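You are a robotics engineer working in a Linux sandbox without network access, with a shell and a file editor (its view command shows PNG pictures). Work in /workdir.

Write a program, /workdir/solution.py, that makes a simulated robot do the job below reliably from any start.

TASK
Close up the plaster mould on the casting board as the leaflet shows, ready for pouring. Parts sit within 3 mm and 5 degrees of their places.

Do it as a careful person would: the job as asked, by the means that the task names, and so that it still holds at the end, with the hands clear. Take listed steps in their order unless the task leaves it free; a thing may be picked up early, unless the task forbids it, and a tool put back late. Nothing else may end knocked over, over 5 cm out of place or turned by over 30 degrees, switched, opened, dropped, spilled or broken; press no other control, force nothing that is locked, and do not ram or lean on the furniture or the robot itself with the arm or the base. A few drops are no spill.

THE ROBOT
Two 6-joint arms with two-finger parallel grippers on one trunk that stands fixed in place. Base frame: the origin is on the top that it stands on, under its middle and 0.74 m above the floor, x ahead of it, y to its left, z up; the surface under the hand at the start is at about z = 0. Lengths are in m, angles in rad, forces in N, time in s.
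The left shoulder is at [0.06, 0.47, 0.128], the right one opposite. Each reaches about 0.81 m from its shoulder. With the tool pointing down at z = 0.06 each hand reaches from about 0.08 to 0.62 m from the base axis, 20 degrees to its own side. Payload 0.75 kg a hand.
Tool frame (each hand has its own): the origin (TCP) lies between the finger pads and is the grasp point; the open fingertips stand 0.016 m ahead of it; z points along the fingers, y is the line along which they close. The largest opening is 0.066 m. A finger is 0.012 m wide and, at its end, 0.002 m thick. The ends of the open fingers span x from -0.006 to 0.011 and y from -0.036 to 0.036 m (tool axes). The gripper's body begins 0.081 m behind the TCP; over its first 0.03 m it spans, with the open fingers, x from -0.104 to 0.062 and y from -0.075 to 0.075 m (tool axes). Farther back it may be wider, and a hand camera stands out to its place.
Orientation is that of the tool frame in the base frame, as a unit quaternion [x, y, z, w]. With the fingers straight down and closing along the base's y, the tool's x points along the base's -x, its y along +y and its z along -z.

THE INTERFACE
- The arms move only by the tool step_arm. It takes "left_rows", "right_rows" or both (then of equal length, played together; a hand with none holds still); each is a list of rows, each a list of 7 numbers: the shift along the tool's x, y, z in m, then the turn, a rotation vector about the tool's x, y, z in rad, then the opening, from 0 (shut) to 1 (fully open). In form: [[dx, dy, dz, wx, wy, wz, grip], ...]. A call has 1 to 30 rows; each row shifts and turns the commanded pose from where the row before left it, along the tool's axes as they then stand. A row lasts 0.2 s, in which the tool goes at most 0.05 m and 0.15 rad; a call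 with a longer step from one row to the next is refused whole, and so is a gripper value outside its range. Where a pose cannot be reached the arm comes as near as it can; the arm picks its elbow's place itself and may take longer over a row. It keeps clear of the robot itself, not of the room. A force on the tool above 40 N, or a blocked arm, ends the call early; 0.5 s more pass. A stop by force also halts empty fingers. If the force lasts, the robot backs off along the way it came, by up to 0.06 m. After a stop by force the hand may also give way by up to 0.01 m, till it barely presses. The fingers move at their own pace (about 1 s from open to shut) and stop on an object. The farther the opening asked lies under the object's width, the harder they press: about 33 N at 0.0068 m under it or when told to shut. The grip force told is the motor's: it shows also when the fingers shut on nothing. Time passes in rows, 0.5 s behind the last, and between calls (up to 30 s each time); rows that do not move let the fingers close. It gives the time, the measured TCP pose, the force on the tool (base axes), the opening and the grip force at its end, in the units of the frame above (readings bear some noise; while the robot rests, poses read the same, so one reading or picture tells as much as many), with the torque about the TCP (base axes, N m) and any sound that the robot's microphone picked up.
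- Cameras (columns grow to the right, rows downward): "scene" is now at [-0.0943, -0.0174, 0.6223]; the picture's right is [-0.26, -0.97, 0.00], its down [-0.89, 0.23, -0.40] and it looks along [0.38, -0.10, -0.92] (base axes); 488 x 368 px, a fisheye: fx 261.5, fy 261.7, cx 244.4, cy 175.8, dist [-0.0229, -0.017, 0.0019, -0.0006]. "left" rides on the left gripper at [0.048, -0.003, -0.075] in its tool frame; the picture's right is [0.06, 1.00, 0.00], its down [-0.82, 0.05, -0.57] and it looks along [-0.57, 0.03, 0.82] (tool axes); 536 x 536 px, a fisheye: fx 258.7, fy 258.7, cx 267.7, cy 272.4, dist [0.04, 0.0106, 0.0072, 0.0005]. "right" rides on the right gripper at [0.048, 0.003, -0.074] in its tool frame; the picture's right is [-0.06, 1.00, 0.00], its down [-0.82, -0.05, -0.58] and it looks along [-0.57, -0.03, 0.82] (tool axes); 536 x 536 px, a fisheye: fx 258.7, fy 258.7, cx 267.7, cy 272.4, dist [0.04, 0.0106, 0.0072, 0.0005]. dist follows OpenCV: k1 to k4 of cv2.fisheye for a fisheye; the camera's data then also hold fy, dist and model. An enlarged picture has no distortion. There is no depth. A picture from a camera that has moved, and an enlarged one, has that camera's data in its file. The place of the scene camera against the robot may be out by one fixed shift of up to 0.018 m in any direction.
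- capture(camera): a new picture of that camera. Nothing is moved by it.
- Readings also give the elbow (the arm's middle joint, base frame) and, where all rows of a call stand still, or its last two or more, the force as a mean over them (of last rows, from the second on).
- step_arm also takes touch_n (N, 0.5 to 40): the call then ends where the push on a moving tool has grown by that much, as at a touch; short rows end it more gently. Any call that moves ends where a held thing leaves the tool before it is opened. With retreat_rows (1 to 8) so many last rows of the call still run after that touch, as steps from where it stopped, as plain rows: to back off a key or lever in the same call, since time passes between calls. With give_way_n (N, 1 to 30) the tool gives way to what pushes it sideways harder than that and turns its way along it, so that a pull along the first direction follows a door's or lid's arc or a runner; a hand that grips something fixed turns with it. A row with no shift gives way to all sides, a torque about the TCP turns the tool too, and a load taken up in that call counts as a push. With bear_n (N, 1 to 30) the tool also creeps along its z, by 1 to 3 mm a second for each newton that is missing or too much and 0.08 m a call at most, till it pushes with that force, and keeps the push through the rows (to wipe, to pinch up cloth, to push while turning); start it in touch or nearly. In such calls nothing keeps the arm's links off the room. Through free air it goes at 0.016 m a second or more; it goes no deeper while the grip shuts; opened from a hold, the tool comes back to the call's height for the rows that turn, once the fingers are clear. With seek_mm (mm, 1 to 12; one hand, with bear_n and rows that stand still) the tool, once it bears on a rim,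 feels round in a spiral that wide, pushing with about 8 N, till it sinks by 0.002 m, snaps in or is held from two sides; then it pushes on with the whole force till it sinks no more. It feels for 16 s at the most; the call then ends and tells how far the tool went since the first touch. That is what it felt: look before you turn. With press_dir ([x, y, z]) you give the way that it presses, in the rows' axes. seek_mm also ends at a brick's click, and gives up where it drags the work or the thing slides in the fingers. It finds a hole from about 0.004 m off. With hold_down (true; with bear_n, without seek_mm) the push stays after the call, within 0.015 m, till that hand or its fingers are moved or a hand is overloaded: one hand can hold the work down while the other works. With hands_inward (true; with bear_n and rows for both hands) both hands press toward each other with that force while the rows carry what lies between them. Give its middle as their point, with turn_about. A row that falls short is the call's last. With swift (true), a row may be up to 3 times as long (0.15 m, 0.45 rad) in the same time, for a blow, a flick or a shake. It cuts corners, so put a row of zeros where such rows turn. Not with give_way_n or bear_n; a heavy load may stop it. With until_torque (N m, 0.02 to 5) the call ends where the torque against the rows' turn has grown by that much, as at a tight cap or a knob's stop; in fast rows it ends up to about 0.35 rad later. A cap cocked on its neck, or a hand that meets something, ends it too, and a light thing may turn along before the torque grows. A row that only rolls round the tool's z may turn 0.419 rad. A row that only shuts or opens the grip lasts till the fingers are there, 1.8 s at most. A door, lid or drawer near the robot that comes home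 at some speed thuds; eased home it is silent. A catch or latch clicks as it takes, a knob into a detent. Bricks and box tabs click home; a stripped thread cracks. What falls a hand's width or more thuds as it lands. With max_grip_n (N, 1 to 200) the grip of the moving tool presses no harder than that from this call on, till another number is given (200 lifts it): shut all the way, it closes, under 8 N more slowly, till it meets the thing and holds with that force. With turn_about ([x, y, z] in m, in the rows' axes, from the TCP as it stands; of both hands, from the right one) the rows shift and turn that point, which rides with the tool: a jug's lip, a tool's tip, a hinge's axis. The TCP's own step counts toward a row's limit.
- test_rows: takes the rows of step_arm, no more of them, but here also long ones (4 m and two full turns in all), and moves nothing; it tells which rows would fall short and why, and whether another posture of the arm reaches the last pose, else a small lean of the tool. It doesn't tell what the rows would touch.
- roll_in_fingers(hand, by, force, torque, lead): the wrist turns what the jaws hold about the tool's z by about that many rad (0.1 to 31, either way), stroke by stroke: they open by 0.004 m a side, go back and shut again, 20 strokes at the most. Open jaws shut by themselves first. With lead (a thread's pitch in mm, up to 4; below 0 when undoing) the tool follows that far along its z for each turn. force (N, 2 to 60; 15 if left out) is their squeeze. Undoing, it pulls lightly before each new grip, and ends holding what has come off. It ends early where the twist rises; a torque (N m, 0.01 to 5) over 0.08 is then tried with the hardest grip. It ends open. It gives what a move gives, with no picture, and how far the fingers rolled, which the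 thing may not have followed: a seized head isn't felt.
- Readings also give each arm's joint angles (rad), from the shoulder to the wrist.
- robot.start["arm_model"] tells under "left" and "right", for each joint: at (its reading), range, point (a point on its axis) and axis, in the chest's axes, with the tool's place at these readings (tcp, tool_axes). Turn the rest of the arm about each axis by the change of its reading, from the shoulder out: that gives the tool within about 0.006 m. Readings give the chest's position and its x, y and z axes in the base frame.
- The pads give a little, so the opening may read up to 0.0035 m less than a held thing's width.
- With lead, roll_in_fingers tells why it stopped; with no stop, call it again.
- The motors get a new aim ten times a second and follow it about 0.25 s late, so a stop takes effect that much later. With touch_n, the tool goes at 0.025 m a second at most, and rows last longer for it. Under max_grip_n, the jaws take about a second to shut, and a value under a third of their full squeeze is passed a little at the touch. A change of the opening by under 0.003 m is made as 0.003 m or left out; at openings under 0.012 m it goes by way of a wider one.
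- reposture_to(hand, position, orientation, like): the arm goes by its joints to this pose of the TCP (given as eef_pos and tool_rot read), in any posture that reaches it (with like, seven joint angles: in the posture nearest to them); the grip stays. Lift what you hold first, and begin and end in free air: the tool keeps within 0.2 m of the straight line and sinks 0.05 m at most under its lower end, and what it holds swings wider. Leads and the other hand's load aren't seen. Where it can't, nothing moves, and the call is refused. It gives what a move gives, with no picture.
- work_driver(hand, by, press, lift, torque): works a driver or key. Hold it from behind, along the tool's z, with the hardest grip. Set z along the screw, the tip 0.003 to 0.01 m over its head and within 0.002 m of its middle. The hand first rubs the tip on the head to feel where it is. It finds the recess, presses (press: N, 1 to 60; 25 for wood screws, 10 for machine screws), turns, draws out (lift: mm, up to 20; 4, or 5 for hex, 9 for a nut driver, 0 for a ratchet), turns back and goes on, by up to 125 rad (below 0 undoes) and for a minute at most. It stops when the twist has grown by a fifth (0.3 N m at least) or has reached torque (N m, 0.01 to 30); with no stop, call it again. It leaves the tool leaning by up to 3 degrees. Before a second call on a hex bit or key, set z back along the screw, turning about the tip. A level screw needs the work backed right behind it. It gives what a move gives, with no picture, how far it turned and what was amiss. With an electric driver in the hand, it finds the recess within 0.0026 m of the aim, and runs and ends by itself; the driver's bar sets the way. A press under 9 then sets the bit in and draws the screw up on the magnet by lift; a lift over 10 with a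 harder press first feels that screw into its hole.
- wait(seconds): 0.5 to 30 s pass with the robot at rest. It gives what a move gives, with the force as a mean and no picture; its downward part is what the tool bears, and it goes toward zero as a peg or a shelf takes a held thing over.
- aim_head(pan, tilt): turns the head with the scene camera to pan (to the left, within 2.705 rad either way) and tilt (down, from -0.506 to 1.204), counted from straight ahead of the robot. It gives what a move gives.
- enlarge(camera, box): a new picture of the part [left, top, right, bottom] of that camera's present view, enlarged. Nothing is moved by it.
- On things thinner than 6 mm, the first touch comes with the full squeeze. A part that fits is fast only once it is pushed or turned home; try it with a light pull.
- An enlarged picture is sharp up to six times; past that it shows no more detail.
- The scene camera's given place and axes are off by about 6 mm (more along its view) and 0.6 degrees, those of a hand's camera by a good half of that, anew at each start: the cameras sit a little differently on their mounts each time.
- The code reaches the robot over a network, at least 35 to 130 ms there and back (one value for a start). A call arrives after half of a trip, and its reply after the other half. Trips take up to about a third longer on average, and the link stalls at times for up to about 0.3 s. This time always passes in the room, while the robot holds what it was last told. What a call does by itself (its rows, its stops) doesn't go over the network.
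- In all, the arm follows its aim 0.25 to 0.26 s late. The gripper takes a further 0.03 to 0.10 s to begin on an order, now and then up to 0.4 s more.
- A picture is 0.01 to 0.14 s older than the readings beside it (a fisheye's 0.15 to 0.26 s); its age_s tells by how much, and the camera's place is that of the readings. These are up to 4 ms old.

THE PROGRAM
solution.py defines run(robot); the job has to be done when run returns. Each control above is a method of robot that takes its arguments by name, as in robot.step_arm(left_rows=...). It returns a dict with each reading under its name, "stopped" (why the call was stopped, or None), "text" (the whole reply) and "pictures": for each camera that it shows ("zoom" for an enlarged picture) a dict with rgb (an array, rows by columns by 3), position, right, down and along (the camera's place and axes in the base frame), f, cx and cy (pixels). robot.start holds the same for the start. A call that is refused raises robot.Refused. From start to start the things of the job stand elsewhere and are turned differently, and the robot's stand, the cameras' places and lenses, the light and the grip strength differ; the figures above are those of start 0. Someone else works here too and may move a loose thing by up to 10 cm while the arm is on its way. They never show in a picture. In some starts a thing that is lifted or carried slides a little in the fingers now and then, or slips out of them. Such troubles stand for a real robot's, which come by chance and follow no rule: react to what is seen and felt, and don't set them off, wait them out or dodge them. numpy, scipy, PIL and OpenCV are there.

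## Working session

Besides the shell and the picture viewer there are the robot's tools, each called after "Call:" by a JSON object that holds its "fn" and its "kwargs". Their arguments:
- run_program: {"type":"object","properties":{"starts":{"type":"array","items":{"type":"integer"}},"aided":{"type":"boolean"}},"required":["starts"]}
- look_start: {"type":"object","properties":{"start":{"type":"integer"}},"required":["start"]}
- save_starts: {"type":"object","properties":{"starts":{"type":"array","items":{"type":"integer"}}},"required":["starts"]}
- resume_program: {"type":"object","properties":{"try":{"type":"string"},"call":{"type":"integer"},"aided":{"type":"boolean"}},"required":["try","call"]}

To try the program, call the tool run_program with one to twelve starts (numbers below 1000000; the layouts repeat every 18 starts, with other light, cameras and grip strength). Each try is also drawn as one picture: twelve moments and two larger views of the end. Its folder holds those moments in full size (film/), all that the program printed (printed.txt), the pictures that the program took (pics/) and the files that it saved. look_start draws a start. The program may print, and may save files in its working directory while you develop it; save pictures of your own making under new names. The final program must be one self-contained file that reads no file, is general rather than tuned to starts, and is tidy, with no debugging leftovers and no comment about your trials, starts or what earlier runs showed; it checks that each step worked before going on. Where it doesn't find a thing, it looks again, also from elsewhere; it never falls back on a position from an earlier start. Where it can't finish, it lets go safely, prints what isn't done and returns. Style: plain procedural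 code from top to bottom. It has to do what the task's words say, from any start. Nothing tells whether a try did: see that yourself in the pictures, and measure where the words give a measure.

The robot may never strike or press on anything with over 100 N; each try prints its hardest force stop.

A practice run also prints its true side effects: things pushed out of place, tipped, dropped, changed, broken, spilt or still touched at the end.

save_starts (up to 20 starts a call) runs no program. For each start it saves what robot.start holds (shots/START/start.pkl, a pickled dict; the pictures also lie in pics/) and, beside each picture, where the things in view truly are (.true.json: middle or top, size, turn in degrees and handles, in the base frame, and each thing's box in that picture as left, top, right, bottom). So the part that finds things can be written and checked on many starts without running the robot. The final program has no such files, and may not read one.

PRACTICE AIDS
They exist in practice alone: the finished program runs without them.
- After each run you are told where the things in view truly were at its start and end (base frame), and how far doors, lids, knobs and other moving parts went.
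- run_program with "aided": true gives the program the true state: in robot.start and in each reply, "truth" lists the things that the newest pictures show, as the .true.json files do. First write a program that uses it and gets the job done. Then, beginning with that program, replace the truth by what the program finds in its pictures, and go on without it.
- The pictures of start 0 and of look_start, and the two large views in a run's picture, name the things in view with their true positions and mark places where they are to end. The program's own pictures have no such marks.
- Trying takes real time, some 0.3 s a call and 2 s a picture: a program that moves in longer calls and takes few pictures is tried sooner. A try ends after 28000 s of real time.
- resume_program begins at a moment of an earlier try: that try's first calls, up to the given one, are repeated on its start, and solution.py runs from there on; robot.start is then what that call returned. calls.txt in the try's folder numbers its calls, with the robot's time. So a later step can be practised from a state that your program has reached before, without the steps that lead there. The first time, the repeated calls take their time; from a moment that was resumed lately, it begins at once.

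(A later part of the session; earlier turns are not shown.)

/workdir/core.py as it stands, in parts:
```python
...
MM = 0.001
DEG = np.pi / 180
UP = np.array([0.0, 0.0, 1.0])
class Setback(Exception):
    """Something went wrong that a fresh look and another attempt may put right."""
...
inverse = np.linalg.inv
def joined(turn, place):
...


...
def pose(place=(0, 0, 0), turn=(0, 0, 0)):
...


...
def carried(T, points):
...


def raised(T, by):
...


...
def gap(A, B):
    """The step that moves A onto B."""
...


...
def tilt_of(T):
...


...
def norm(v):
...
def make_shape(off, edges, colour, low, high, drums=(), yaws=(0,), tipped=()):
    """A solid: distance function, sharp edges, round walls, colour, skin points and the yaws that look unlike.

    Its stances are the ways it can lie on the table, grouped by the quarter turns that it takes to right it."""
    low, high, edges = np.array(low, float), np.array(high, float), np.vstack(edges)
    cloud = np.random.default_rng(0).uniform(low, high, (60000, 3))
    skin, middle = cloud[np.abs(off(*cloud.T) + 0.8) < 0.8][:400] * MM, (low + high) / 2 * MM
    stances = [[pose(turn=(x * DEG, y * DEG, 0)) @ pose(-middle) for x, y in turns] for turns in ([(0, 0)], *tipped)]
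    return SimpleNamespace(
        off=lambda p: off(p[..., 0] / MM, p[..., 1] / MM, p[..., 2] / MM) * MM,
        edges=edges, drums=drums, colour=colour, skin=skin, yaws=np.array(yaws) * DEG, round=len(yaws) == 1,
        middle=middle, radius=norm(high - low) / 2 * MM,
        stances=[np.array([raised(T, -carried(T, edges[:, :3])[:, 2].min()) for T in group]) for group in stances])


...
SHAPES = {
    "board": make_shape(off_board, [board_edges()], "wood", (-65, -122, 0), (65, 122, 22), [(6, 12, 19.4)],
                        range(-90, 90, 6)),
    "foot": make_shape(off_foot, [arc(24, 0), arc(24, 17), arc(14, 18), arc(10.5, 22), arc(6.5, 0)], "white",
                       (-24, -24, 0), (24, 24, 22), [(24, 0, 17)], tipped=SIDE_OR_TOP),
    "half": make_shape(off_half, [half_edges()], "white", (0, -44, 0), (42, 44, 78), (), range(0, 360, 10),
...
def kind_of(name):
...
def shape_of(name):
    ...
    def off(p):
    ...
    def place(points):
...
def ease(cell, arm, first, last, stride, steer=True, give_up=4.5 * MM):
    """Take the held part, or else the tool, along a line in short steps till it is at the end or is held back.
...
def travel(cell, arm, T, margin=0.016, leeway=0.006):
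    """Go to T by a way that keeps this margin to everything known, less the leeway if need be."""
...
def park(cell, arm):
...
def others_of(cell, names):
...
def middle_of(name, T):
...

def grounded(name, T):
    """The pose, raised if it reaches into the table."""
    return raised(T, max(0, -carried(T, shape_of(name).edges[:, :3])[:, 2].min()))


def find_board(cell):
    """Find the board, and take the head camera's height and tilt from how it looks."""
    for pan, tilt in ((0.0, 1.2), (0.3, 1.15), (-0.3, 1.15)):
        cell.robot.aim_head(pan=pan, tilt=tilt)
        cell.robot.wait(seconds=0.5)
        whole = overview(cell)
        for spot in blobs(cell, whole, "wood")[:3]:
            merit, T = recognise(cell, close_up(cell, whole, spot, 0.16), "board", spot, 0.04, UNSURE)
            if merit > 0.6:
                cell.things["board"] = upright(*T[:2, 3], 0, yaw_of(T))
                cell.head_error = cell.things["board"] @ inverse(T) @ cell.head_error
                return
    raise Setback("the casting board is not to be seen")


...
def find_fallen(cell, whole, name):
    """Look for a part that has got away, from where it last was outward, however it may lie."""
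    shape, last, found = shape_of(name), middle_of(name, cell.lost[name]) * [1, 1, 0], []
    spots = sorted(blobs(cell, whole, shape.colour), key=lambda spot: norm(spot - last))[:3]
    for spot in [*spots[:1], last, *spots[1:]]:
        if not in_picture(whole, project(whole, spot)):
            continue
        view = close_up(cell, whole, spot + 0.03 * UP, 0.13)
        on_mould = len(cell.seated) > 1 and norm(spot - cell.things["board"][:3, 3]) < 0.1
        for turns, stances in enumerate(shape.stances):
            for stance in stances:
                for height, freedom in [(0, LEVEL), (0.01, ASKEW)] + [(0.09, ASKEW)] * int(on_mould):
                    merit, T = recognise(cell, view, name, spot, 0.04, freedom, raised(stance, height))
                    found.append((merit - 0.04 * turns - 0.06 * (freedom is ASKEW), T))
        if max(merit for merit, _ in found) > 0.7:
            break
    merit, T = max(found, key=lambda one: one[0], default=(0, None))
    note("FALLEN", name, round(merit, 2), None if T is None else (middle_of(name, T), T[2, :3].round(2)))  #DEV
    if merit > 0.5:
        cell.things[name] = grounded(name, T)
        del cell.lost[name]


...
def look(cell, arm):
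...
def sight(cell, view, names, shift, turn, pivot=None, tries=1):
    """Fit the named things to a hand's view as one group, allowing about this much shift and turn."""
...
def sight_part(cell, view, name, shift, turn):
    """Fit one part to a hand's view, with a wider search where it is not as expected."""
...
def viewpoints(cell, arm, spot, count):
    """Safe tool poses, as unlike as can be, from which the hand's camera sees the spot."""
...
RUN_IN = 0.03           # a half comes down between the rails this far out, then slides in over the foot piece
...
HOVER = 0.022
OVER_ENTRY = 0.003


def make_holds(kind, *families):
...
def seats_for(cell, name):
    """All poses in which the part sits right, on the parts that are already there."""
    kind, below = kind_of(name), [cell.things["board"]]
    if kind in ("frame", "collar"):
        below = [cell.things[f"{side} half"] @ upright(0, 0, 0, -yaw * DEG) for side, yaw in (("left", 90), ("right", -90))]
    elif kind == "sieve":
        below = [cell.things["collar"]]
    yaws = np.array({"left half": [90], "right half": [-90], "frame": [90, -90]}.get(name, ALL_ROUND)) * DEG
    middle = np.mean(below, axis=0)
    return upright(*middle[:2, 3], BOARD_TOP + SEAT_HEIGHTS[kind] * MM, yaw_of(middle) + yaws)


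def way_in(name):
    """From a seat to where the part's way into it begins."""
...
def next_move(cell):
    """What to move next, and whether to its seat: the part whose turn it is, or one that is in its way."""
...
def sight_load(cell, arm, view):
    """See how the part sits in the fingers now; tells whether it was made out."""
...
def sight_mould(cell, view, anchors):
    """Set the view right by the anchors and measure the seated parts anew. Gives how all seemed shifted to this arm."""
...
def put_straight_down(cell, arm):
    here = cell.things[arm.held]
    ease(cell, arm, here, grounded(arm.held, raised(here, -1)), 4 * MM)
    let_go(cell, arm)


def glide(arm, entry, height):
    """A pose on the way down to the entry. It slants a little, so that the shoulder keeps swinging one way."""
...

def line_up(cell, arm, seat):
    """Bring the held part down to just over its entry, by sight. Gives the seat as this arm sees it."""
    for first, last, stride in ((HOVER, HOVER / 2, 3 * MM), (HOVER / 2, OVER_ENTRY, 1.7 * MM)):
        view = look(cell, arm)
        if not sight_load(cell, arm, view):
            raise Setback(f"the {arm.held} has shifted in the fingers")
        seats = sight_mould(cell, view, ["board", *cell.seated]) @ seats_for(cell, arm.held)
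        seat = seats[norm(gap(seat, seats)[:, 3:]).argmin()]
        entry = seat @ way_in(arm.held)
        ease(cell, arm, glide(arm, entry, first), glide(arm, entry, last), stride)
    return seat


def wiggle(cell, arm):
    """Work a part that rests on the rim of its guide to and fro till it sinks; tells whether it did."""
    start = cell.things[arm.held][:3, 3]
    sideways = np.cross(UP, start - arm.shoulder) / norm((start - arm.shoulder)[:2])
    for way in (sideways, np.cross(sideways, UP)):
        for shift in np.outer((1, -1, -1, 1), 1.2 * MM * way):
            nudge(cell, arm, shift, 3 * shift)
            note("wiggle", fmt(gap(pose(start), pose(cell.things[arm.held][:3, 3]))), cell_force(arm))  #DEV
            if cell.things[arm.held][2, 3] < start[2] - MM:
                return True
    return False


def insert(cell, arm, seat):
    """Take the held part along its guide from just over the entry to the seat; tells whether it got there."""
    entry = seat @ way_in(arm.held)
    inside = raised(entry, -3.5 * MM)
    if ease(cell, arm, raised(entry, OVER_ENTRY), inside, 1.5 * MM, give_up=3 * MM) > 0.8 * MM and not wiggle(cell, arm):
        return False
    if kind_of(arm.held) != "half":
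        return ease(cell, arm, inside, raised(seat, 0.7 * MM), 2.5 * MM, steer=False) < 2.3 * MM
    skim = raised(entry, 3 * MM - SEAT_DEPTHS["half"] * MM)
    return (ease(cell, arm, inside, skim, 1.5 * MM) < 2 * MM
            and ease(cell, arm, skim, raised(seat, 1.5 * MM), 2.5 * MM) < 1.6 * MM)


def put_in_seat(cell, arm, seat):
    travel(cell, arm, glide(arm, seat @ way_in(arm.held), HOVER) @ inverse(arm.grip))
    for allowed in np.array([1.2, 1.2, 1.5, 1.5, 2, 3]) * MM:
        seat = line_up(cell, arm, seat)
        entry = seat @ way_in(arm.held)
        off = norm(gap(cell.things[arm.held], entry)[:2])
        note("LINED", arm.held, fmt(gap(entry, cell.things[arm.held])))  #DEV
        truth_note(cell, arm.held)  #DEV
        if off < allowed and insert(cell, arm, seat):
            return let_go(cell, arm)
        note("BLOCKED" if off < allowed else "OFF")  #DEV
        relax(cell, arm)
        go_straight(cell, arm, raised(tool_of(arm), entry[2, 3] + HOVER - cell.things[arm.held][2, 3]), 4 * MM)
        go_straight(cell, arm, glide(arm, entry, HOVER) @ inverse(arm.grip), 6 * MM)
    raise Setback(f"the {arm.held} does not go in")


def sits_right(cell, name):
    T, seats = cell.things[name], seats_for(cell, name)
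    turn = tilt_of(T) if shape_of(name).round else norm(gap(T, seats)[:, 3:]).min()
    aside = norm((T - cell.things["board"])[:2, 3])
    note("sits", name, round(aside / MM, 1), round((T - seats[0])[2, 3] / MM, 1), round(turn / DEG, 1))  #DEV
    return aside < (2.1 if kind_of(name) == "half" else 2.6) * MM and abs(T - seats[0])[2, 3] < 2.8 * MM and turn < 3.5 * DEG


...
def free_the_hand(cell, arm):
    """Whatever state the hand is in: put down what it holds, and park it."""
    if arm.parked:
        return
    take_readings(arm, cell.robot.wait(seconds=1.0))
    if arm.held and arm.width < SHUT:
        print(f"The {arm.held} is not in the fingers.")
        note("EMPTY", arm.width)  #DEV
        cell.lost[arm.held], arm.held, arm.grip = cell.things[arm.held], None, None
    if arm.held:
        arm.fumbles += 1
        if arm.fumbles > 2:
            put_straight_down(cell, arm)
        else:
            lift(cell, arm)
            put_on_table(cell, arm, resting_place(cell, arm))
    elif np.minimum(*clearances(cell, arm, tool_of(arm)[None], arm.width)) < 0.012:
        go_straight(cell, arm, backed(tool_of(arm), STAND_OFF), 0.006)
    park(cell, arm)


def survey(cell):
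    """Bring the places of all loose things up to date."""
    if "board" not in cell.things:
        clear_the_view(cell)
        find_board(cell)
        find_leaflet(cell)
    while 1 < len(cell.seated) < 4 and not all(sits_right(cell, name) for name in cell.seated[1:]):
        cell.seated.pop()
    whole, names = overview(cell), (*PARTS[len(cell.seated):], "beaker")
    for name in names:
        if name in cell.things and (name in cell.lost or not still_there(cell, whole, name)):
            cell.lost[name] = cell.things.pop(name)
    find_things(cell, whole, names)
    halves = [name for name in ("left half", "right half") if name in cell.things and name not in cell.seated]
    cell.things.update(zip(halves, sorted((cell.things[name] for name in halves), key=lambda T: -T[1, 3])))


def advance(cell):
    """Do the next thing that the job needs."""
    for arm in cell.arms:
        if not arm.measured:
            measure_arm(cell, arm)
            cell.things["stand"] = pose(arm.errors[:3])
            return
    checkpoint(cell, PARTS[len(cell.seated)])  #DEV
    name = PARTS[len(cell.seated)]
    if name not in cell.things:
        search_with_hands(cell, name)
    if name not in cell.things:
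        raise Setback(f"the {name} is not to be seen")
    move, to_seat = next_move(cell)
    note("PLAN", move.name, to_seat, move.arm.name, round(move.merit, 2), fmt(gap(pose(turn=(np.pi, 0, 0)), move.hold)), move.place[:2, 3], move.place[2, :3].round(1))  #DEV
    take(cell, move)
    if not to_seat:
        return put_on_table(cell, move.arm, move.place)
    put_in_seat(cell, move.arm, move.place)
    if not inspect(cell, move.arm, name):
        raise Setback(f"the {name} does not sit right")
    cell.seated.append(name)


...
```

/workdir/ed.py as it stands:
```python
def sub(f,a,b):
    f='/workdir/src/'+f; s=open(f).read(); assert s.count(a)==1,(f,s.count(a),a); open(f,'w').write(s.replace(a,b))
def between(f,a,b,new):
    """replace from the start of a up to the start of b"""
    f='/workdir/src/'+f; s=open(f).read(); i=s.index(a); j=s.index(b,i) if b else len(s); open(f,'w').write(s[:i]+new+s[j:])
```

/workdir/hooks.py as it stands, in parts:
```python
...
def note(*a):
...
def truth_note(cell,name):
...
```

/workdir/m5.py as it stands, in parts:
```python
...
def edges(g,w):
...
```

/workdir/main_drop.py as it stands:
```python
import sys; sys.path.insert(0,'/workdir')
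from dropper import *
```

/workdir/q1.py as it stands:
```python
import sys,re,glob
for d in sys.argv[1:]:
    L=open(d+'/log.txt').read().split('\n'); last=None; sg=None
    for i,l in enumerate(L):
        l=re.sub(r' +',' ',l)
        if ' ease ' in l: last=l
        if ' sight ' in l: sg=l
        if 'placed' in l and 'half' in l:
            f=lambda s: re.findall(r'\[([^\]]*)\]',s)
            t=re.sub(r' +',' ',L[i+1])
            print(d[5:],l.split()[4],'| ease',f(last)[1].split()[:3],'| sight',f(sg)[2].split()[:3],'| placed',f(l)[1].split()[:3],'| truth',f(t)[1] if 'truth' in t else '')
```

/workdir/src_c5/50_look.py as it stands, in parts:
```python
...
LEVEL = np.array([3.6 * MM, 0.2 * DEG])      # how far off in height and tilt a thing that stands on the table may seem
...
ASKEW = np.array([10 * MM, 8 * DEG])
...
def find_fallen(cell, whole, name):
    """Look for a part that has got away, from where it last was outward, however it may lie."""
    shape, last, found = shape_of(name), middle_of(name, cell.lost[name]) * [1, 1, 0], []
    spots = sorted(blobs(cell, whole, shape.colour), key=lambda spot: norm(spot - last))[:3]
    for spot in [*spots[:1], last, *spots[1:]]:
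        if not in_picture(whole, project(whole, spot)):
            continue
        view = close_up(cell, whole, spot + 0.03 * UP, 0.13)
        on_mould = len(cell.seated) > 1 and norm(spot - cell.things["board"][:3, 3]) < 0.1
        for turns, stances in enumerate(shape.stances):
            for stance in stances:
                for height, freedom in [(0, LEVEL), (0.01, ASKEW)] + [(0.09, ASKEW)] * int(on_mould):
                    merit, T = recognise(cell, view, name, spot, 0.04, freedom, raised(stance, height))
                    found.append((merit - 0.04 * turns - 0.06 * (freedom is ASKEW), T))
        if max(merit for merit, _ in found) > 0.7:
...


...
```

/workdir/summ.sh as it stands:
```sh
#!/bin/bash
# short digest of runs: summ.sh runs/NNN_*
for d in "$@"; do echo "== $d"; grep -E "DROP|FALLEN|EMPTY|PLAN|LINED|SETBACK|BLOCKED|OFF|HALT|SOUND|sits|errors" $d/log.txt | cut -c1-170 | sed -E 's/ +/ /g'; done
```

```bash
cd /workdir; python3 - <<'E'
from ed import *
sub('10_shapes.py','''    stances = [[pose(turn=(x * DEG, y * DEG, 0)) @ pose(-middle) for x, y in turns] for turns in ([(0, 0)], *tipped)]
''','''    turns = [Rotation.from_euler("xy", group, degrees=True).as_matrix() for group in ([(0, 0)], *tipped)]
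    stances = [joined(R, np.outer(np.abs(R[:, 2]) @ (high - low) / 2 * MM, UP) - R @ middle) for R in turns]
''')
sub('10_shapes.py','''        middle=middle, radius=norm(high - low) / 2 * MM,
        stances=[np.array([raised(T, -carried(T, edges[:, :3])[:, 2].min()) for T in group]) for group in stances])''','''        middle=middle, radius=norm(high - low) / 2 * MM, stances=stances)''')
between('50_look.py','def grounded','def find_board','''def height_over(name, T, bodies):
    """The gap between a part and the nearest of the table and these bodies; below 0 where it reaches into one."""
    points = carried(T, shape_of(name).edges[:, :3])
    return min([points[:, 2].min(), *(shape.off(carried(inverse(B), points)).min() for shape, B in bodies)])


def at_rest(cell, name, T, eye):
    """The pose, shifted along the line of sight till it just touches something: one view tells distance badly."""
    way, bodies = (eye - T[:3, 3]) / norm(eye - T[:3, 3]), others_of(cell, [name])
    by = min(np.arange(-10, 26) * MM, key=lambda by: abs(height_over(name, pose(by * way) @ T, bodies)) + 0.05 * abs(by))
    return pose(by * way) @ T


''')
sub('50_look.py','''        cell.things[name] = grounded(name, T)
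''','''        cell.things[name] = at_rest(cell, name, T, whole.place[:3, 3])
        note("FALLEN at rest", middle_of(name, cell.things[name]))  #DEV
        truth_note(cell, name)  #DEV
''')
sub('70_handle.py','''    ease(cell, arm, here, grounded(arm.held, raised(here, -1)), 4 * MM)''','''    ease(cell, arm, here, raised(here, -max(height_over(arm.held, here, []), MM)), 4 * MM)''')
sub('60_plan.py','''    middle = np.mean(below, axis=0)
''','''    middle = 0.6 * np.mean(below, axis=0) + 0.4 * cell.things["board"]
''')
sub('60_plan.py','''    """All poses in which the part sits right, on the parts that are already there."""''','''    """All poses in which the part sits right: on the parts already there, using its play to stay near the middle."""''')
between('70_handle.py','def line_up','def wiggle','''def sight_seat(cell, arm, seat):
    """See the held part and the mould together. Gives the seat as this arm sees it."""
    view = look(cell, arm)
    if not sight_load(cell, arm, view):
        raise Setback(f"the {arm.held} has shifted in the fingers")
    seats = sight_mould(cell, view, ["board", *cell.seated]) @ seats_for(cell, arm.held)
    return seats[norm(gap(seat, seats)[:, 3:]).argmin()]


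def line_up(cell, arm, seat):
    """Bring the held part down to just over its entry, by sight. Gives the seat as this arm sees it."""
    for first, last, stride in ((HOVER, HOVER / 2, 3 * MM), (HOVER / 2, OVER_ENTRY, 1.7 * MM)):
        seat = sight_seat(cell, arm, seat)
        entry = seat @ way_in(arm.held)
        ease(cell, arm, glide(arm, entry, first), glide(arm, entry, last), stride)
    return seat


''')
between('70_handle.py','def insert','def put_in_seat','''def slide_home(cell, arm, seat):
    """Slide a half that hangs between the rails in over the foot piece; tells whether it got there."""
    skim = seat @ pose((RUN_IN, 0, 3 * MM))
    if ease(cell, arm, raised(skim, 3 * MM), skim, 1.5 * MM) > 2 * MM:
        return False
    if ease(cell, arm, skim, seat @ pose((0.8 * MM, 0, LET_FALL)), 2.5 * MM) > 3 * MM:
        return False
    home = raised(sight_seat(cell, arm, seat), LET_FALL)
    note("HOME", fmt(gap(home, cell.things[arm.held])))  #DEV
    return ease(cell, arm, home @ pose((4 * MM, 0, 0)), home, 1.5 * MM, give_up=3 * MM) < 1.6 * MM


def insert(cell, arm, seat):
    """Take the held part along its guide from just over the entry to the seat; tells whether it got there."""
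    entry = seat @ way_in(arm.held)
    inside = raised(entry, -3.5 * MM)
    if ease(cell, arm, raised(entry, OVER_ENTRY), inside, 1.5 * MM, give_up=3 * MM) > 0.8 * MM and not wiggle(cell, arm):
        return False
    if kind_of(arm.held) == "half":
        return slide_home(cell, arm, seat)
    return ease(cell, arm, inside, raised(seat, LET_FALL), 2.5 * MM, steer=False) < 1.6 * MM


''')
sub('60_plan.py','''OVER_ENTRY = 0.003
''','''OVER_ENTRY = 0.003
LET_FALL = 0.0015       # a part is let go this far over its seat, since pressing on would push the mould aside
''')
between('70_handle.py','def sits_right',None,'''def sits_right(cell, name, leeway=0.0):
    T, seats = cell.things[name], seats_for(cell, name)
    turn = tilt_of(T) if shape_of(name).round else norm(gap(T, seats)[:, 3:]).min()
    aside, height = norm((T - cell.things["board"])[:2, 3]) - leeway, (T - seats[0])[2, 3]
    note("sits", name, round(aside / MM, 1), round(height / MM, 1), round(turn / DEG, 1))  #DEV
    return aside < (2.1 if kind_of(name) == "half" else 2.6) * MM and -5 * MM < height < 2.5 * MM and turn < 3.5 * DEG


def inspect(cell, arm, name):
    """Measure against the board where the parts of the mould are, the new one with them; tells whether it sits."""
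    for T in [None] * (not arm.parked) + list(viewpoints(cell, arm, cell.things[name][:3, 3], 3)):
        if T is not None:
            travel(cell, arm, T, 0.03, 0.01)
        view = look(cell, arm)
        sight_mould(cell, view, ["board"])
        fit = sight_part(cell, view, name, 2 * MM, 1.5 * DEG)
        if fit.share > 0.6:
            cell.things[name] = fit.motion @ cell.things[name]
            note("placed", name, fmt(gap(cell.things["board"], cell.things[name])))  #DEV
            truth_note(cell, name)  #DEV
            return sits_right(cell, name)
    cell.lost[name] = cell.things[name]
    return False
''')
sub('90_run.py','''        cell.lost[arm.held], arm.held, arm.grip = cell.things[arm.held], None, None
''','''        if norm((cell.things[arm.held] - cell.things["board"])[:2, 3]) < 0.08:
            del cell.seated[-1:]        # what it fell on has to be inspected again
        cell.lost[arm.held], arm.held, arm.grip = cell.things[arm.held], None, None
''')
sub('90_run.py','sits_right(cell, name) for name in cell.seated[1:]','sits_right(cell, name, MM) for name in cell.seated[1:]')
sub('90_run.py','''    move, to_seat = next_move(cell)
''','''    if norm((cell.things[name] - seats_for(cell, name)[0])[:3, 3]) < 0.012:
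        arm = cell.arms[name == "right half"]
        if inspect(cell, arm, name):
            return cell.seated.append(name)
        park(cell, arm)
    move, to_seat = next_move(cell)
''')
E
./build.sh; python3 - <<'E'
import sys; sys.path.insert(0,'/workdir')
import importlib.util,numpy as np
import core
src=''.join(open(f'/workdir/src_c5/{f}').read() for f in ('00_head.py','10_shapes.py'))
g={}; exec(src,g)
for k,s in core.SHAPES.items():
    if k!='stand':
        print(k,[float(np.abs(a-b).max().round(4)) for a,b in zip(s.stances,g['SHAPES'][k].stances)])
E
sed -i 's/DROP|/HOME|DROP|/' summ.sh; ls runs/030_start4/cp*
```

```text
board [0.0]
foot [0.0, 0.0, 0.0]
half [0.0, 0.0, 0.0]
frame [0.0]
collar [0.0, 0.0, 0.0]
sieve [0.0, 0.0, 0.0]
beaker [0.095]
leaflet [0.0]
runs/030_start4/cp_100_foot.pkl
runs/030_start4/cp_142_foot.pkl
runs/030_start4/cp_145_foot.pkl
runs/030_start4/cp_148_foot.pkl
runs/030_start4/cp_151_foot.pkl
runs/030_start4/cp_154_foot.pkl
runs/030_start4/cp_157_foot.pkl
runs/030_start4/cp_160_foot.pkl
runs/030_start4/cp_163_foot.pkl
runs/030_start4/cp_166_foot.pkl
runs/030_start4/cp_169_foot.pkl
runs/030_start4/cp_172_foot.pkl
runs/030_start4/cp_175_foot.pkl
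```

```bash
cd /workdir; python3 - <<'E'
from ed import *
sub('50_look.py','''                for height, freedom in [(0, LEVEL), (0.01, ASKEW)] + [(0.09, ASKEW)] * int(on_mould):''','''                for height, freedom in [(0, LEVEL), (0.01, ASKEW)] + [(0.055, ASKEW), (0.09, ASKEW)] * int(on_mould):''')
E
./build.sh; cp main_drop.py solution.py
```

```text
(no output)
```

Call:
{"fn": "run_program", "kwargs": {"starts": [4,1,3,5,6,7], "aided": true}}

```text
start 4: the program ran to its end; ended at 216 s after 141 calls; force stops 0; side effects: none; picture: runs/031_start4/film.png
truly, at the start (base frame, m): plaster foot piece middle [0.282, 0.087, 0.011], turned -97.0 degrees; mould half middle [0.249, -0.194, 0.039], turned 7.0 degrees; mould half middle [0.24, 0.248, 0.039], turned 104.0 degrees; red keeper frame middle [0.068, -0.295, 0.007], turned 146.0 degrees; pouring collar middle [0.105, 0.23, 0.013], turned 78.0 degrees; green cup sieve middle [0.256, 0.004, 0.017], turned 96.0 degrees; slip-cast beaker middle [0.52, 0.49, 0.048], turned -90.0 degrees; plaster mould leaflet middle [0.445, -0.021, 0.133], turned -97.0 degrees
truly, at the end (base frame, m): plaster foot piece middle [0.139, 0.0, 0.023], turned 23.0 degrees; mould half middle [0.249, -0.194, 0.039], turned 7.0 degrees; mould half middle [0.24, 0.248, 0.039], turned 104.0 degrees; red keeper frame middle [0.068, -0.295, 0.007], turned 146.0 degrees; pouring collar middle [0.105, 0.23, 0.013], turned 78.0 degrees; green cup sieve middle [0.256, 0.004, 0.017], turned 96.0 degrees; slip-cast beaker middle [0.52, 0.49, 0.048], turned -90.0 degrees
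Setback: emulated slip.
The foot is not in the fingers.
Setback: the foot is out of reach.
Setback: the foot is out of reach.
Setback: the foot is out of reach.
Setback: the foot is out of reach.
Setback: the foot is out of reach.
Setback: the foot is out of reach.
Setback: the foot is out of reach.
Setback: the foot is out of reach.
Setback: the foot is out of reach.
Setback: the foot is out of reach.
Setback: the foot is out of reach.
Setback: the foot is out of reach.
Not done: foot, left half, right half, frame, collar, sieve not in place.

start 1: the program crashed; ended at 1022 s after 731 calls; force stops 0; side effects: none; picture: runs/031_start1/film.png
truly, at the start (base frame, m): plaster foot piece middle [0.05, 0.153, 0.011], turned -12.0 degrees; mould half middle [0.231, -0.241, 0.039], turned 61.0 degrees; mould half middle [0.18, 0.331, 0.039], turned 32.0 degrees; red keeper frame middle [0.045, -0.306, 0.007], turned 170.0 degrees; pouring collar middle [0.055, 0.339, 0.013], turned -64.0 degrees; green cup sieve middle [0.162, 0.162, 0.017], turned 33.0 degrees; plaster mould leaflet middle [0.382, 0.079, 0.133], turned -89.0 degrees; slip-cast beaker middle [0.52, 0.49, 0.048], turned -90.0 degrees
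truly, at the end (base frame, m): plaster foot piece middle [0.14, 0.0, 0.023], turned -12.0 degrees; mould half middle [0.141, -0.021, 0.051], turned -90.0 degrees; mould half middle [0.14, 0.021, 0.051], turned 90.0 degrees; red keeper frame middle [0.14, 0.0, 0.059], turned 90.0 degrees; pouring collar middle [0.14, 0.0, 0.097], turned -4.0 degrees; green cup sieve middle [0.146, 0.061, 0.091], turned 27.0 degrees; slip-cast beaker middle [0.52, 0.49, 0.048], turned -90.0 degrees; plaster mould leaflet middle [0.382, 0.079, 0.133], turned -89.0 degrees
Setback: emulated slip.
The foot is not in the fingers.
Setback: emulated slip.
The left half is not in the fingers.
Setback: the left half is not where it was.
Setback: emulated slip.
The right half is not in the fingers.
Setback: emulated slip.
The frame is not in the fingers.
Setback: emulated slip.
The collar is not in the fingers.
Setback: emulated slip.
The sieve is not in the fingers.
Setback: the sieve does not lie as it seemed to.
Traceback (most recent call last):
  File "/workdir/core.py", line 1600, in run
    advance(cell)
    ~~~~~~~^^^^^^
  File "/workdir/core.py", line 1568, in advance
    search_with_hands(cell, name)
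    ~~~~~~~~~~~~~~~~~^^^^^^^^^^^^
  File "/workdir/core.py", line 1097, in search_with_hands
    spots = [last] * (name in cell.lost and arm.side * last[1] > -0.1) + [(x, 0.27 * arm.side, 0) for x in (0.06, 0.26)]
            ~~~~~~~^~~~~~~~~~~~~~~~~~~~~~~~~~~~~~~~~~~~~~~~~~~~~~~~~~~
TypeError: can't multiply sequence by non-int of type 'numpy.bool'

start 3: the program ran to its end; ended at 1009 s after 801 calls; force stops 0; side effects: none; picture: runs/031_start3/film.png
truly, at the start (base frame, m): plaster foot piece middle [0.317, 0.235, 0.011], turned 93.0 degrees; mould half middle [0.153, -0.34, 0.039], turned 151.0 degrees; mould half middle [0.247, 0.032, 0.039], turned -1.0 degrees; red keeper frame middle [0.043, -0.212, 0.007], turned -169.0 degrees; pouring collar middle [0.129, 0.317, 0.013], turned 58.0 degrees; green cup sieve middle [0.013, 0.264, 0.017], turned 61.0 degrees; slip-cast beaker middle [0.52, 0.49, 0.048], turned -90.0 degrees
truly, at the end (base frame, m): mould half middle [0.14, -0.021, 0.051], turned -90.0 degrees; mould half middle [0.14, 0.021, 0.051], turned 90.0 degrees; red keeper frame middle [0.141, 0.0, 0.059], turned -90.0 degrees; pouring collar middle [0.14, 0.0, 0.097], turned 74.0 degrees; green cup sieve middle [0.139, 0.0, 0.119], turned -143.0 degrees; slip-cast beaker middle [0.52, 0.49, 0.048], turned -90.0 degrees; plaster mould leaflet middle [0.399, -0.052, 0.133], turned -93.0 degrees
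Setback: emulated slip.
The foot is not in the fingers.
Setback: the left arm was stopped: stopped in row 6 (left hand): the held thing left the tool; the commanded pose is now the measured one.
The foot is not in the fingers.
Setback: emulated slip.
Setback: the left arm was stopped: stopped in row 3 (left hand): the held thing left the tool; the commanded pose is now the measured one.
The left half is not in the fingers.
Setback: emulated slip.
The right half is not in the fingers.
Setback: emulated slip.
Setback: emulated slip.
The collar is not in the fingers.
Setback: emulated slip.
The sieve is not in the fingers.
The mould is closed up.

start 5: the program ran to its end; ended at 948 s after 725 calls; force stops 0; side effects: none; picture: runs/031_start5/film.png
truly, at the start (base frame, m): plaster foot piece middle [0.033, 0.19, 0.011], turned -9.0 degrees; mould half middle [0.216, -0.142, 0.039], turned -64.0 degrees; mould half middle [0.278, 0.366, 0.039], turned 64.0 degrees; red keeper frame middle [0.058, -0.264, 0.007], turned 110.0 degrees; pouring collar middle [0.071, 0.307, 0.013], turned -72.0 degrees; green cup sieve middle [0.181, 0.318, 0.017], turned -103.0 degrees; slip-cast beaker middle [0.52, 0.49, 0.048], turned -90.0 degrees
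truly, at the end (base frame, m): mould half middle [0.141, -0.02, 0.051], turned -90.0 degrees; mould half middle [0.141, 0.022, 0.051], turned 90.0 degrees; red keeper frame middle [0.141, 0.001, 0.059], turned -90.0 degrees; pouring collar middle [0.14, 0.0, 0.097], turned -42.0 degrees; green cup sieve middle [0.14, 0.0, 0.119], turned -80.0 degrees; slip-cast beaker middle [0.52, 0.49, 0.048], turned -90.0 degrees
Setback: emulated slip.
The left half is not in the fingers.
Setback: the left half is not where it was.
Setback: emulated slip.
The frame is not in the fingers.
Setback: emulated slip.
The collar is not in the fingers.
Setback: emulated slip.
The sieve is not in the fingers.
The mould is closed up.

start 6: the program ran to its end; ended at 829 s after 642 calls; force stops 0; side effects: none; picture: runs/031_start6/film.png
truly, at the start (base frame, m): plaster foot piece middle [0.261, 0.097, 0.011], turned 90.0 degrees; mould half middle [0.266, -0.166, 0.039], turned -6.0 degrees; mould half middle [0.114, 0.278, 0.039], turned -10.0 degrees; red keeper frame middle [0.13, -0.293, 0.007], turned -28.0 degrees; pouring collar middle [0.08, 0.175, 0.013], turned 111.0 degrees; green cup sieve middle [0.366, 0.311, 0.017], turned -110.0 degrees; slip-cast beaker middle [0.52, 0.49, 0.048], turned -90.0 degrees; plaster mould leaflet middle [0.429, -0.058, 0.133], turned -85.0 degrees
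truly, at the end (base frame, m): mould half middle [0.139, -0.02, 0.051], turned -90.0 degrees; mould half middle [0.139, 0.022, 0.051], turned 90.0 degrees; red keeper frame middle [0.139, 0.0, 0.059], turned -90.0 degrees; pouring collar middle [0.14, 0.0, 0.097], turned 112.0 degrees; green cup sieve middle [0.141, 0.001, 0.119], turned -66.0 degrees; slip-cast beaker middle [0.52, 0.49, 0.048], turned -90.0 degrees
Setback: emulated slip.
The left half is not in the fingers.
Setback: emulated slip.
The frame is not in the fingers.
Setback: emulated slip.
The collar is not in the fingers.
Setback: emulated slip.
The sieve is not in the fingers.
The mould is closed up.

start 7: the program ran to its end; ended at 221 s after 158 calls; force stops 0; side effects: none; picture: runs/031_start7/film.png
truly, at the start (base frame, m): plaster foot piece middle [0.067, 0.189, 0.011], turned -106.0 degrees; mould half middle [0.23, -0.157, 0.039], turned 13.0 degrees; mould half middle [0.244, 0.141, 0.039], turned -155.0 degrees; red keeper frame middle [0.062, -0.256, 0.007], turned 159.0 degrees; pouring collar middle [0.047, 0.293, 0.013], turned 21.0 degrees; green cup sieve middle [0.212, 0.305, 0.017], turned 21.0 degrees; plaster mould leaflet middle [0.404, -0.115, 0.133], turned -89.0 degrees; slip-cast beaker middle [0.52, 0.49, 0.048], turned -90.0 degrees
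truly, at the end (base frame, m): plaster foot piece middle [0.14, -0.001, 0.023], turned -107.0 degrees; mould half middle [0.23, -0.157, 0.039], turned 13.0 degrees; mould half middle [0.244, 0.141, 0.039], turned -155.0 degrees; red keeper frame middle [0.062, -0.256, 0.007], turned 159.0 degrees; pouring collar middle [0.047, 0.293, 0.013], turned 21.0 degrees; green cup sieve middle [0.212, 0.305, 0.017], turned 21.0 degrees; slip-cast beaker middle [0.52, 0.49, 0.048], turned -90.0 degrees; plaster mould leaflet middle [0.404, -0.115, 0.133], turned -89.0 degrees
Setback: emulated slip.
The foot is not in the fingers.
Setback: the foot is out of reach.
Setback: the foot is out of reach.
Setback: the foot is out of reach.
Setback: the foot is out of reach.
Setback: the foot is out of reach.
Setback: the foot is out of reach.
Setback: the foot is out of reach.
Setback: the foot is out of reach.
Setback: the foot is out of reach.
Setback: the foot is out of reach.
Setback: the foot is out of reach.
Setback: the foot is out of reach.
Not done: foot, left half, right half, frame, collar, sieve not in place.
```

```bash
cd /workdir; for s in 4 7; do awk '{n=substr($1,2)+0} n>=125 && n<=152' runs/031_start$s/log.txt | grep -vE "travel|chi|ease|still" | head -24| cut -c1-170 | sed -E 's/ +/ /g'; echo; done; awk '{n=substr($1,2)+0} n>=690' runs/031_start1/log.txt | grep -vE "travel|chi|ease" | cut -c1-170 | sed -E 's/ +/ /g'; grep -h HOME runs/031*/log.txt | cut -c1-80;  python3 q1.py runs/031_* | tr -d "'"
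```

```text
[125 199s 104] EMPTY 0.0
[129 207s 108] recognise foot [ 0.0155 -0.0336 0.0111] [ 0. -0. 1.] 0.25 50 0.35
[129 207s 108] recognise foot [ 0.0152 -0.0329 0.021 ] [-0.05 -0.02 1. ] 0.29 58 0.35
[129 207s 108] recognise foot [ 0.0136 -0.0456 0.0239] [-1. 0. -0.] 0.36 53 0.51
[129 207s 109] recognise foot [ 0.0093 -0.0458 0.0325] [-1. 0. -0.06] 0.45 73 0.48
[129 207s 109] recognise foot [ 0.0154 -0.0335 0.0102] [-0. -0. -1.] 0.28 40 0.36
[129 207s 109] recognise foot [ 0.0143 -0.0328 0.0174] [-0.02 -0.02 -1. ] 0.29 41 0.35
[130 207s 110] recognise foot [ 0.1609 -0.006 0.0147] [ 0. -0. 1.] 0.9 137 1.0
[130 207s 111] recognise foot [ 0.1586 -0.0059 0.0202] [-0. 0. 1.] 0.9 170 0.99
[130 207s 111] recognise foot [ 0.1594 -0.0072 0.0235] [-1. 0. 0.] 0.45 55 0.98
[130 207s 111] recognise foot [ 0.1542 -0.0081 0.0338] [-0.91 0.01 -0.42] 0.56 83 0.97
[130 207s 111] recognise foot [ 0.1597 -0.006 0.0123] [-0. -0. -1.] 0.83 83 0.99
[130 207s 112] recognise foot [ 0.1585 -0.006 0.0152] [ 0. -0.01 -1. ] 0.84 117 0.98
[130 207s 112] FALLEN foot 0.9 (array([ 0.1609, -0.006 , 0.0147]), array([ 0., -0., 1.]))
[130 207s 112] FALLEN at rest [ 0.1625 -0.006 0.011 ]
[130 207s 112] truth foot [0.139 0. 0.012] 23 tilt 0 err [ 23.5 -6. -12. 0. -0. -23. ]
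[130 207s 112] SETBACK the foot is out of reach
[131 207s 113] SETBACK the foot is out of reach
[132 207s 115] SETBACK the foot is out of reach
[133 207s 116] SETBACK the foot is out of reach
[134 207s 117] SETBACK the foot is out of reach
[135 207s 118] SETBACK the foot is out of reach
[136 207s 119] SETBACK the foot is out of reach
[137 207s 120] SETBACK the foot is out of reach

[129 190s 104] sight 22 ['foot'] 0.9 123 [ 0. 0.1 0.4 -0.1 0.3 0. ] col 0.98
[129 190s 104] truth foot [0.142 0.001 0.042] -106 tilt 0 err [ 4.2 -0.1 0.7 0.3 -0.2 106.2]
[129 190s 104] sight 23 ['board'] 0.82 314 [-0.3 -0.6 0.4 0. 0.1 0. ] col 0.87
[135 195s 107] sight 24 ['foot'] 0.9 123 [-0. 0.1 0.2 -0.1 0.3 0. ] col 0.94
[135 195s 107] truth foot [0.14 0.001 0.031] -106 tilt 1 err [ 4.6 -0.2 0.1 0.8 -0.7 106.4]
[135 195s 107] sight 25 ['board'] 0.81 259 [-0.3 -0.9 0.2 0. 0.1 0.1] col 0.83
[138 198s 109] DROP foot [ 0.1456 -0.0003 0.0414]
[140 202s 110] SETBACK emulated slip
[141 203s 110] EMPTY 0.0
[146 214s 115] recognise foot [ 0.0016 -0.0275 0.0109] [-0. -0. 1.] 0.26 53 0.37
[146 214s 115] recognise foot [-0.0003 -0.0263 0.0235] [-0.02 -0. 1. ] 0.27 54 0.37
[146 214s 116] recognise foot [-0.0033 -0.0396 0.024 ] [-1. -0. 0.] 0.34 49 0.54
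[146 214s 116] recognise foot [-0.0017 -0.0398 0.0361] [-1. -0. 0.] 0.51 83 0.52
[146 214s 116] recognise foot [ 0.0028 -0.0279 0.0106] [ 0. -0. -1.] 0.24 34 0.38
[146 214s 116] recognise foot [-0.0035 -0.0196 0.0225] [ 0.02 -0. -1. ] 0.27 39 0.26
[147 214s 117] recognise foot [ 0.1488 -0.0002 0.0137] [ 0. -0. 1.] 0.9 138 1.0
[147 214s 118] recognise foot [ 0.1462 -0.0002 0.0198] [0.01 0.01 1. ] 0.9 165 1.0
[147 214s 118] recognise foot [ 0.1485 -0.0002 0.0236] [-1. 0. -0.] 0.29 35 1.0
[147 214s 118] recognise foot [ 0.1454 -0.0001 0.0325] [-0.97 -0.01 -0.25] 0.4 53 1.0
[147 214s 119] recognise foot [ 0.1464 -0.0002 0.0139] [-0. -0. -1.] 0.81 87 1.0
[147 214s 119] recognise foot [ 0.146 -0.0001 0.0153] [-0.01 0.01 -1. ] 0.85 115 1.0
[147 214s 119] FALLEN foot 0.9 (array([ 0.1488, -0.0002, 0.0137]), array([ 0., -0., 1.]))
[147 214s 119] FALLEN at rest [ 0.1499 -0.0002 0.0109]
[147 214s 119] truth foot [ 0.14 -0.001 0.012] -107 tilt 0 err [ 9.9 0.8 -12.1 -0. -0. 107. ]

[694 918s 453] sight 138 ['sieve'] 1.0 217 [ 0.1 0.2 -0.1 0. 0.2 0. ] col 0.65
[694 918s 453] truth sieve [0.162 0.162 0. ] 33 tilt 0 err [ -4.2 1. -0.1 -0. 0.4 -33.1]
[701 925s 455] gripped sieve 0.0528 [ 0.4 -0.1 0.3 -0.4 -0. 0.5]
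[705 929s 458] sight 139 ['sieve'] 0.97 211 [-0.1 0.2 0.1 0. 0.1 -0. ] col 0.68
[705 929s 458] truth sieve [0.161 0.161 0.024] 33 tilt 1 err [ -4.6 0.3 -0.2 -0.5 0.1 -33. ]
[707 933s 460] DROP sieve [0.1399 0.0475 0.1419]
[709 937s 461] SETBACK emulated slip
[710 938s 462] EMPTY 0.0
[714 948s 465] still collar 0.65 164 0.97 [ 0.5 0.3 -0.9 -0.2 0.4 0. ]
[714 948s 465] still beaker 0.85 200 0.79 [ 1.2 0.3 1. -0.2 0.3 -0. ]
[715 948s 465] recognise sieve [0.1753 0.0707 0.0172] [-0. -0. 1.] 0.29 34 0.98
[715 948s 466] recognise sieve [0.1687 0.0755 0.0298] [0.03 0.18 0.98] 0.39 65 0.96
[715 948s 466] recognise sieve [0.1446 0.066 0.0816] [0.16 0.14 0.98] 0.39 109 0.94
[715 948s 466] recognise sieve [0.1358 0.0635 0.1019] [0.26 0.08 0.96] 0.43 117 0.91
[715 948s 467] recognise sieve [0.1726 0.079 0.0263] [-1. -0. -0.] 0.5 72 0.96
[715 948s 467] recognise sieve [0.1697 0.0783 0.0321] [-0.98 -0.01 0.2 ] 0.56 79 0.99
[715 948s 468] recognise sieve [0.1452 0.0654 0.0883] [-0.98 -0.01 0.22] 0.45 110 0.95
[715 948s 468] recognise sieve [0.133 0.054 0.1046] [-1. -0.02 -0.08] 0.62 107 0.75
[715 948s 468] recognise sieve [0.1805 0.0805 0.0172] [ 0. 0. -1.] 0.33 47 0.87
[715 948s 469] recognise sieve [0.1755 0.0764 0.0257] [ 0.2 -0.35 -0.92] 0.36 54 0.96
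[715 948s 469] recognise sieve [0.1505 0.069 0.0716] [ 0.04 -0.29 -0.96] 0.4 70 0.98
[715 948s 469] recognise sieve [0.1392 0.0646 0.0937] [-0.28 0.12 -0.95] 0.52 102 0.93
[716 948s 471] recognise sieve [0.1756 0.0739 0.0182] [-0. 0. 1.] 0.26 38 0.97
[716 948s 471] recognise sieve [0.1676 0.0751 0.0315] [0.03 0.18 0.98] 0.35 58 0.97
[716 948s 471] recognise sieve [0.1449 0.0666 0.0783] [0.27 0.12 0.95] 0.36 98 0.94
[716 948s 472] recognise sieve [0.1343 0.063 0.1049] [0.26 0.09 0.96] 0.41 110 0.89
[716 948s 472] recognise sieve [0.1715 0.0723 0.0281] [-1. 0. 0.] 0.41 48 0.94
[716 948s 472] recognise sieve [0.1695 0.0782 0.0327] [-0.98 -0.01 0.2 ] 0.5 71 0.99
[716 948s 473] recognise sieve [0.1481 0.068 0.0788] [-0.96 0.02 0.29] 0.57 117 0.96
[716 948s 474] recognise sieve [0.1381 0.0635 0.1039] [-0.99 -0.02 0.15] 0.41 104 0.92
[716 948s 474] recognise sieve [0.1792 0.0789 0.0182] [ 0. -0. -1.] 0.32 44 0.93
[716 948s 474] recognise sieve [0.1732 0.0771 0.0302] [ 0.23 -0.28 -0.93] 0.38 61 0.96
[716 948s 474] recognise sieve [0.1458 0.0664 0.0783] [-0.19 0.13 -0.97] 0.41 74 0.96
[716 948s 474] recognise sieve [0.1379 0.0642 0.0974] [-0.28 0.12 -0.95] 0.43 84 0.92
[716 948s 474] FALLEN sieve 0.52 (array([0.133 , 0.054 , 0.1046]), array([-1. , -0.02, -0.08]))
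[716 948s 474] FALLEN at rest [0.1334 0.0541 0.1037]
[716 948s 474] truth sieve [0.146 0.061 0.053] 27 tilt 42 err [-12.7 10.1 52. 55.8 93.4 -86.1]
[719 963s 478] sight 140 ['board'] 0.87 253 [ 0.1 -0.6 0.4 -0.1 -0.1 -0.1] col 0.42
[719 963s 478] sight 141 ['foot'] 0.5 15 [ 0.5 -0. -0.1 0. 0. 0. ] col 0.58
[719 963s 478] inspect foot [-0.6 -0.4 11.9 0.3 0.6 -0.1]
[719 963s 478] sight 142 ['left half'] 0.71 78 [-0. -1. -0.2 0.1 0.5 -0.1] col 0.92
[719 963s 478] inspect left half [ 0.3 0.1 12.3 -0.2 0.1 90.2]
[719 963s 478] sight 143 ['right half'] 0.81 121 [ 0.1 -0.6 -0.4 0.1 0.1 0.4] col 0.63
[719 963s 478] inspect right half [ 0.3 0.6 12. 0.3 0.9 -89.4]
[719 963s 478] sight 144 ['frame'] 0.86 185 [-0.2 -0.5 -0.4 0.2 0.1 -0. ] col 0.67
[719 963s 478] inspect frame [ 0.3 -0.2 51.6 0.5 -0.3 90.4]
[719 963s 479] sight 145 ['collar'] 0.73 203 [-0. -1.2 -0.3 -0.6 0. 0. ] col 0.86
[719 963s 479] placed collar [ 0.5 -0.8 82.8 -0.3 0.3 -0. ]
[719 963s 479] truth collar [0.14 0. 0.084] -4 tilt 0 err [-5.3 1. -1.2 -0.3 0.3 3.8]
[719 963s 479] sits collar 1.0 -1.2 0.4
[722 971s 481] still sieve 0.47 79 0.78 [-0.5 0.7 -0. -0. -0. 0.1]
[722 971s 481] still beaker 0.85 199 0.79 [ 1.3 0.2 1. -0.2 0.3 -0. ]
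[722 971s 527] PLAN sieve False left 1.47 [ -7. 4.1 14.6 -151.2 40.5 62.6] [0.1547 0.1962] [-1. 0. 0.]
[726 1009s 535] sight 146 ['sieve'] 0.48 93 [ 6.6 11.9 -5.5 0.1 0. -3.8] col 0.68
[726 1009s 535] sight 147 ['sieve'] 0.65 115 [ 5.7 9.3 -9.7 16.8 0.5 -6.2] col 0.8
[726 1009s 535] truth sieve [0.146 0.061 0.053] 27 tilt 42 err [ -5.3 18.1 47.2 70.6 106.9 -77.9]
[726 1009s 535] SETBACK the sieve does not lie as it seemed to
[729 1017s 538] still sieve 0.3 55 0.88 [ 1. -0.1 0.6 0. 0. -0.1]
[729 1017s 538] still beaker 0.85 200 0.79 [ 1.3 0.2 1. -0.2 0.3 -0. ]
[730 1017s 538] recognise sieve [0.1745 0.0748 0.0169] [0. 0. 1.] 0.28 35 1.0
[730 1017s 538] recognise sieve [0.1686 0.0749 0.0294] [-0.01 0.12 0.99] 0.31 52 0.97
[730 1017s 539] recognise sieve [0.1452 0.0667 0.0768] [0.26 0.14 0.96] 0.4 105 0.94
[730 1017s 539] recognise sieve [0.1373 0.0638 0.0996] [0.28 0.12 0.95] 0.41 112 0.91
[730 1017s 539] recognise sieve [0.1736 0.0804 0.0273] [-1. -0. -0.] 0.47 72 0.95
[730 1017s 540] recognise sieve [0.1682 0.0844 0.0326] [-0.99 0.05 -0.15] 0.52 79 0.95
[730 1017s 541] recognise sieve [0.1451 0.0653 0.0887] [-0.98 -0.01 0.21] 0.45 110 0.95
[730 1017s 541] recognise sieve [0.1334 0.054 0.1046] [-1. -0.02 -0.08] 0.57 97 0.76
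[730 1017s 541] recognise sieve [0.1806 0.0804 0.0172] [ 0. 0. -1.] 0.29 42 0.88
[730 1017s 541] recognise sieve [0.1756 0.0761 0.0256] [ 0.19 -0.36 -0.91] 0.37 55 0.96
[730 1017s 542] recognise sieve [0.1451 0.0662 0.0799] [-0.26 0.13 -0.96] 0.42 73 0.94
[730 1017s 542] recognise sieve [0.1389 0.0646 0.0938] [-0.29 0.12 -0.95] 0.5 97 0.92
[731 1017s 543] recognise sieve [0.1746 0.0766 0.0182] [-0. 0. 1.] 0.29 46 0.99
[731 1017s 544] recognise sieve [0.1688 0.0757 0.0281] [-0.05 0.08 1. ] 0.32 57 0.96
[731 1017s 544] recognise sieve [0.1463 0.0663 0.0784] [0.16 0.13 0.98] 0.4 110 0.94
[731 1017s 544] recognise sieve [0.1346 0.0629 0.1038] [0.25 0.09 0.96] 0.42 113 0.9
[731 1017s 545] recognise sieve [0.1739 0.0807 0.0266] [-1. 0. -0.] 0.5 77 0.94
[731 1017s 545] recognise sieve [0.1638 0.0828 0.0346] [-1. 0.02 -0.08] 0.54 68 0.91
[731 1017s 546] recognise sieve [0.1477 0.068 0.0795] [-0.96 0.02 0.29] 0.58 121 0.96
[731 1017s 546] recognise sieve [0.1335 0.0605 0.1047] [-0.97 -0.01 -0.23] 0.6 111 0.92
[731 1017s 546] recognise sieve [0.1793 0.0786 0.0182] [ 0. -0. -1.] 0.3 43 0.93
[731 1017s 546] recognise sieve [0.1731 0.0758 0.0304] [ 0.2 -0.35 -0.91] 0.32 50 0.96
[731 1017s 547] recognise sieve [0.1463 0.0666 0.0768] [-0.18 0.13 -0.97] 0.39 71 0.95
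[731 1017s 547] recognise sieve [0.1381 0.0644 0.0957] [-0.29 0.12 -0.95] 0.49 95 0.92
[731 1017s 547] FALLEN sieve 0.5 (array([0.1335, 0.0605, 0.1047]), array([-0.97, -0.01, -0.23]))
[323 434s 231] HOME [-0.8  0.6 -0.5  0.5  0.2 -0.5]
[433 578s 297] HOME [-0.3 -0.4 -0.1  0.1  0.3 -0. ]
[322 422s 221] HOME [-0.3  1.4  0.2 -0.6  0.2 -1. ]
[433 545s 278] HOME [-0.4 -0.5  1.1  0.6  0.1  1. ]
[258 357s 194] HOME [-0.8 -0.6  0.2 -0.5  0.9 -1.1]
[333 437s 230] HOME [ 0.3  0.2  1.   0.3 -0.1 -0.4]
[294 391s 217] HOME [-0.7  1.  -0.2  0.3  0.8 -0.7]
[370 472s 255] HOME [ 0.1 -0.9  0.1  0.2 -0.1  1. ]
031_start1 left | ease [-0.2, 0.1, -0.5] | sight [-0.4, 0.9, -1.3] | placed [-0.5, 0.7, 11.9] | truth 0.14 0.001 0.012
031_start1 right | ease [0.1, 0.4, -0.4] | sight [0.4, -0.4, -2.] | placed [-0.2, 0.1, 11.7] | truth 0.14 0.001 0.012
031_start3 left | ease [0.1, -0.9, -0.1] | sight [0.2, 0.4, -2.6] | placed [0.2, 0.2, 11.7] | truth 0.141 0. 0.012
031_start3 right | ease [0., 0., -0.2] | sight [-1., -1.1, -2.] | placed [-0.3, -0.7, 11.8] | truth  0.139 -0.001 0.012
031_start5 left | ease [0.3, 0.4, 0.4] | sight [0.4, 0.7, -2.9] | placed [0.5, -0.3, 11.6] | truth 0.141 0. 0.012
031_start5 right | ease [0.2, 1.3, 0.2] | sight [-1., -0.6, -2.6] | placed [-0.3, -0.5, 12.1] | truth  0.139 -0.001 0.012
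031_start5 right | ease [-0.8, -0.4, -0.1] | sight [0.1, -0.2, -0.2] | placed [-0.2, -0.6, 11.9] | truth  0.139 -0.001 0.012
031_start6 left | ease [-0.5, 0.2, -0.4] | sight [-0.7, 1.2, -1.9] | placed [-0.9, 0.8, 11.8] | truth 0.139 0.001 0.012
031_start6 right | ease [0.6, -0., -0.3] | sight [-0.8, -0.6, -2.] | placed [0.4, 0.3, 11.7] | truth 0.139 0.001 0.012
031_start6 right | ease [-0.8, 0.4, -0.4] | sight [-0.1, -0., 0.3] | placed [0.6, 0.2, 12.1] | truth 0.139 0.001 0.012
```

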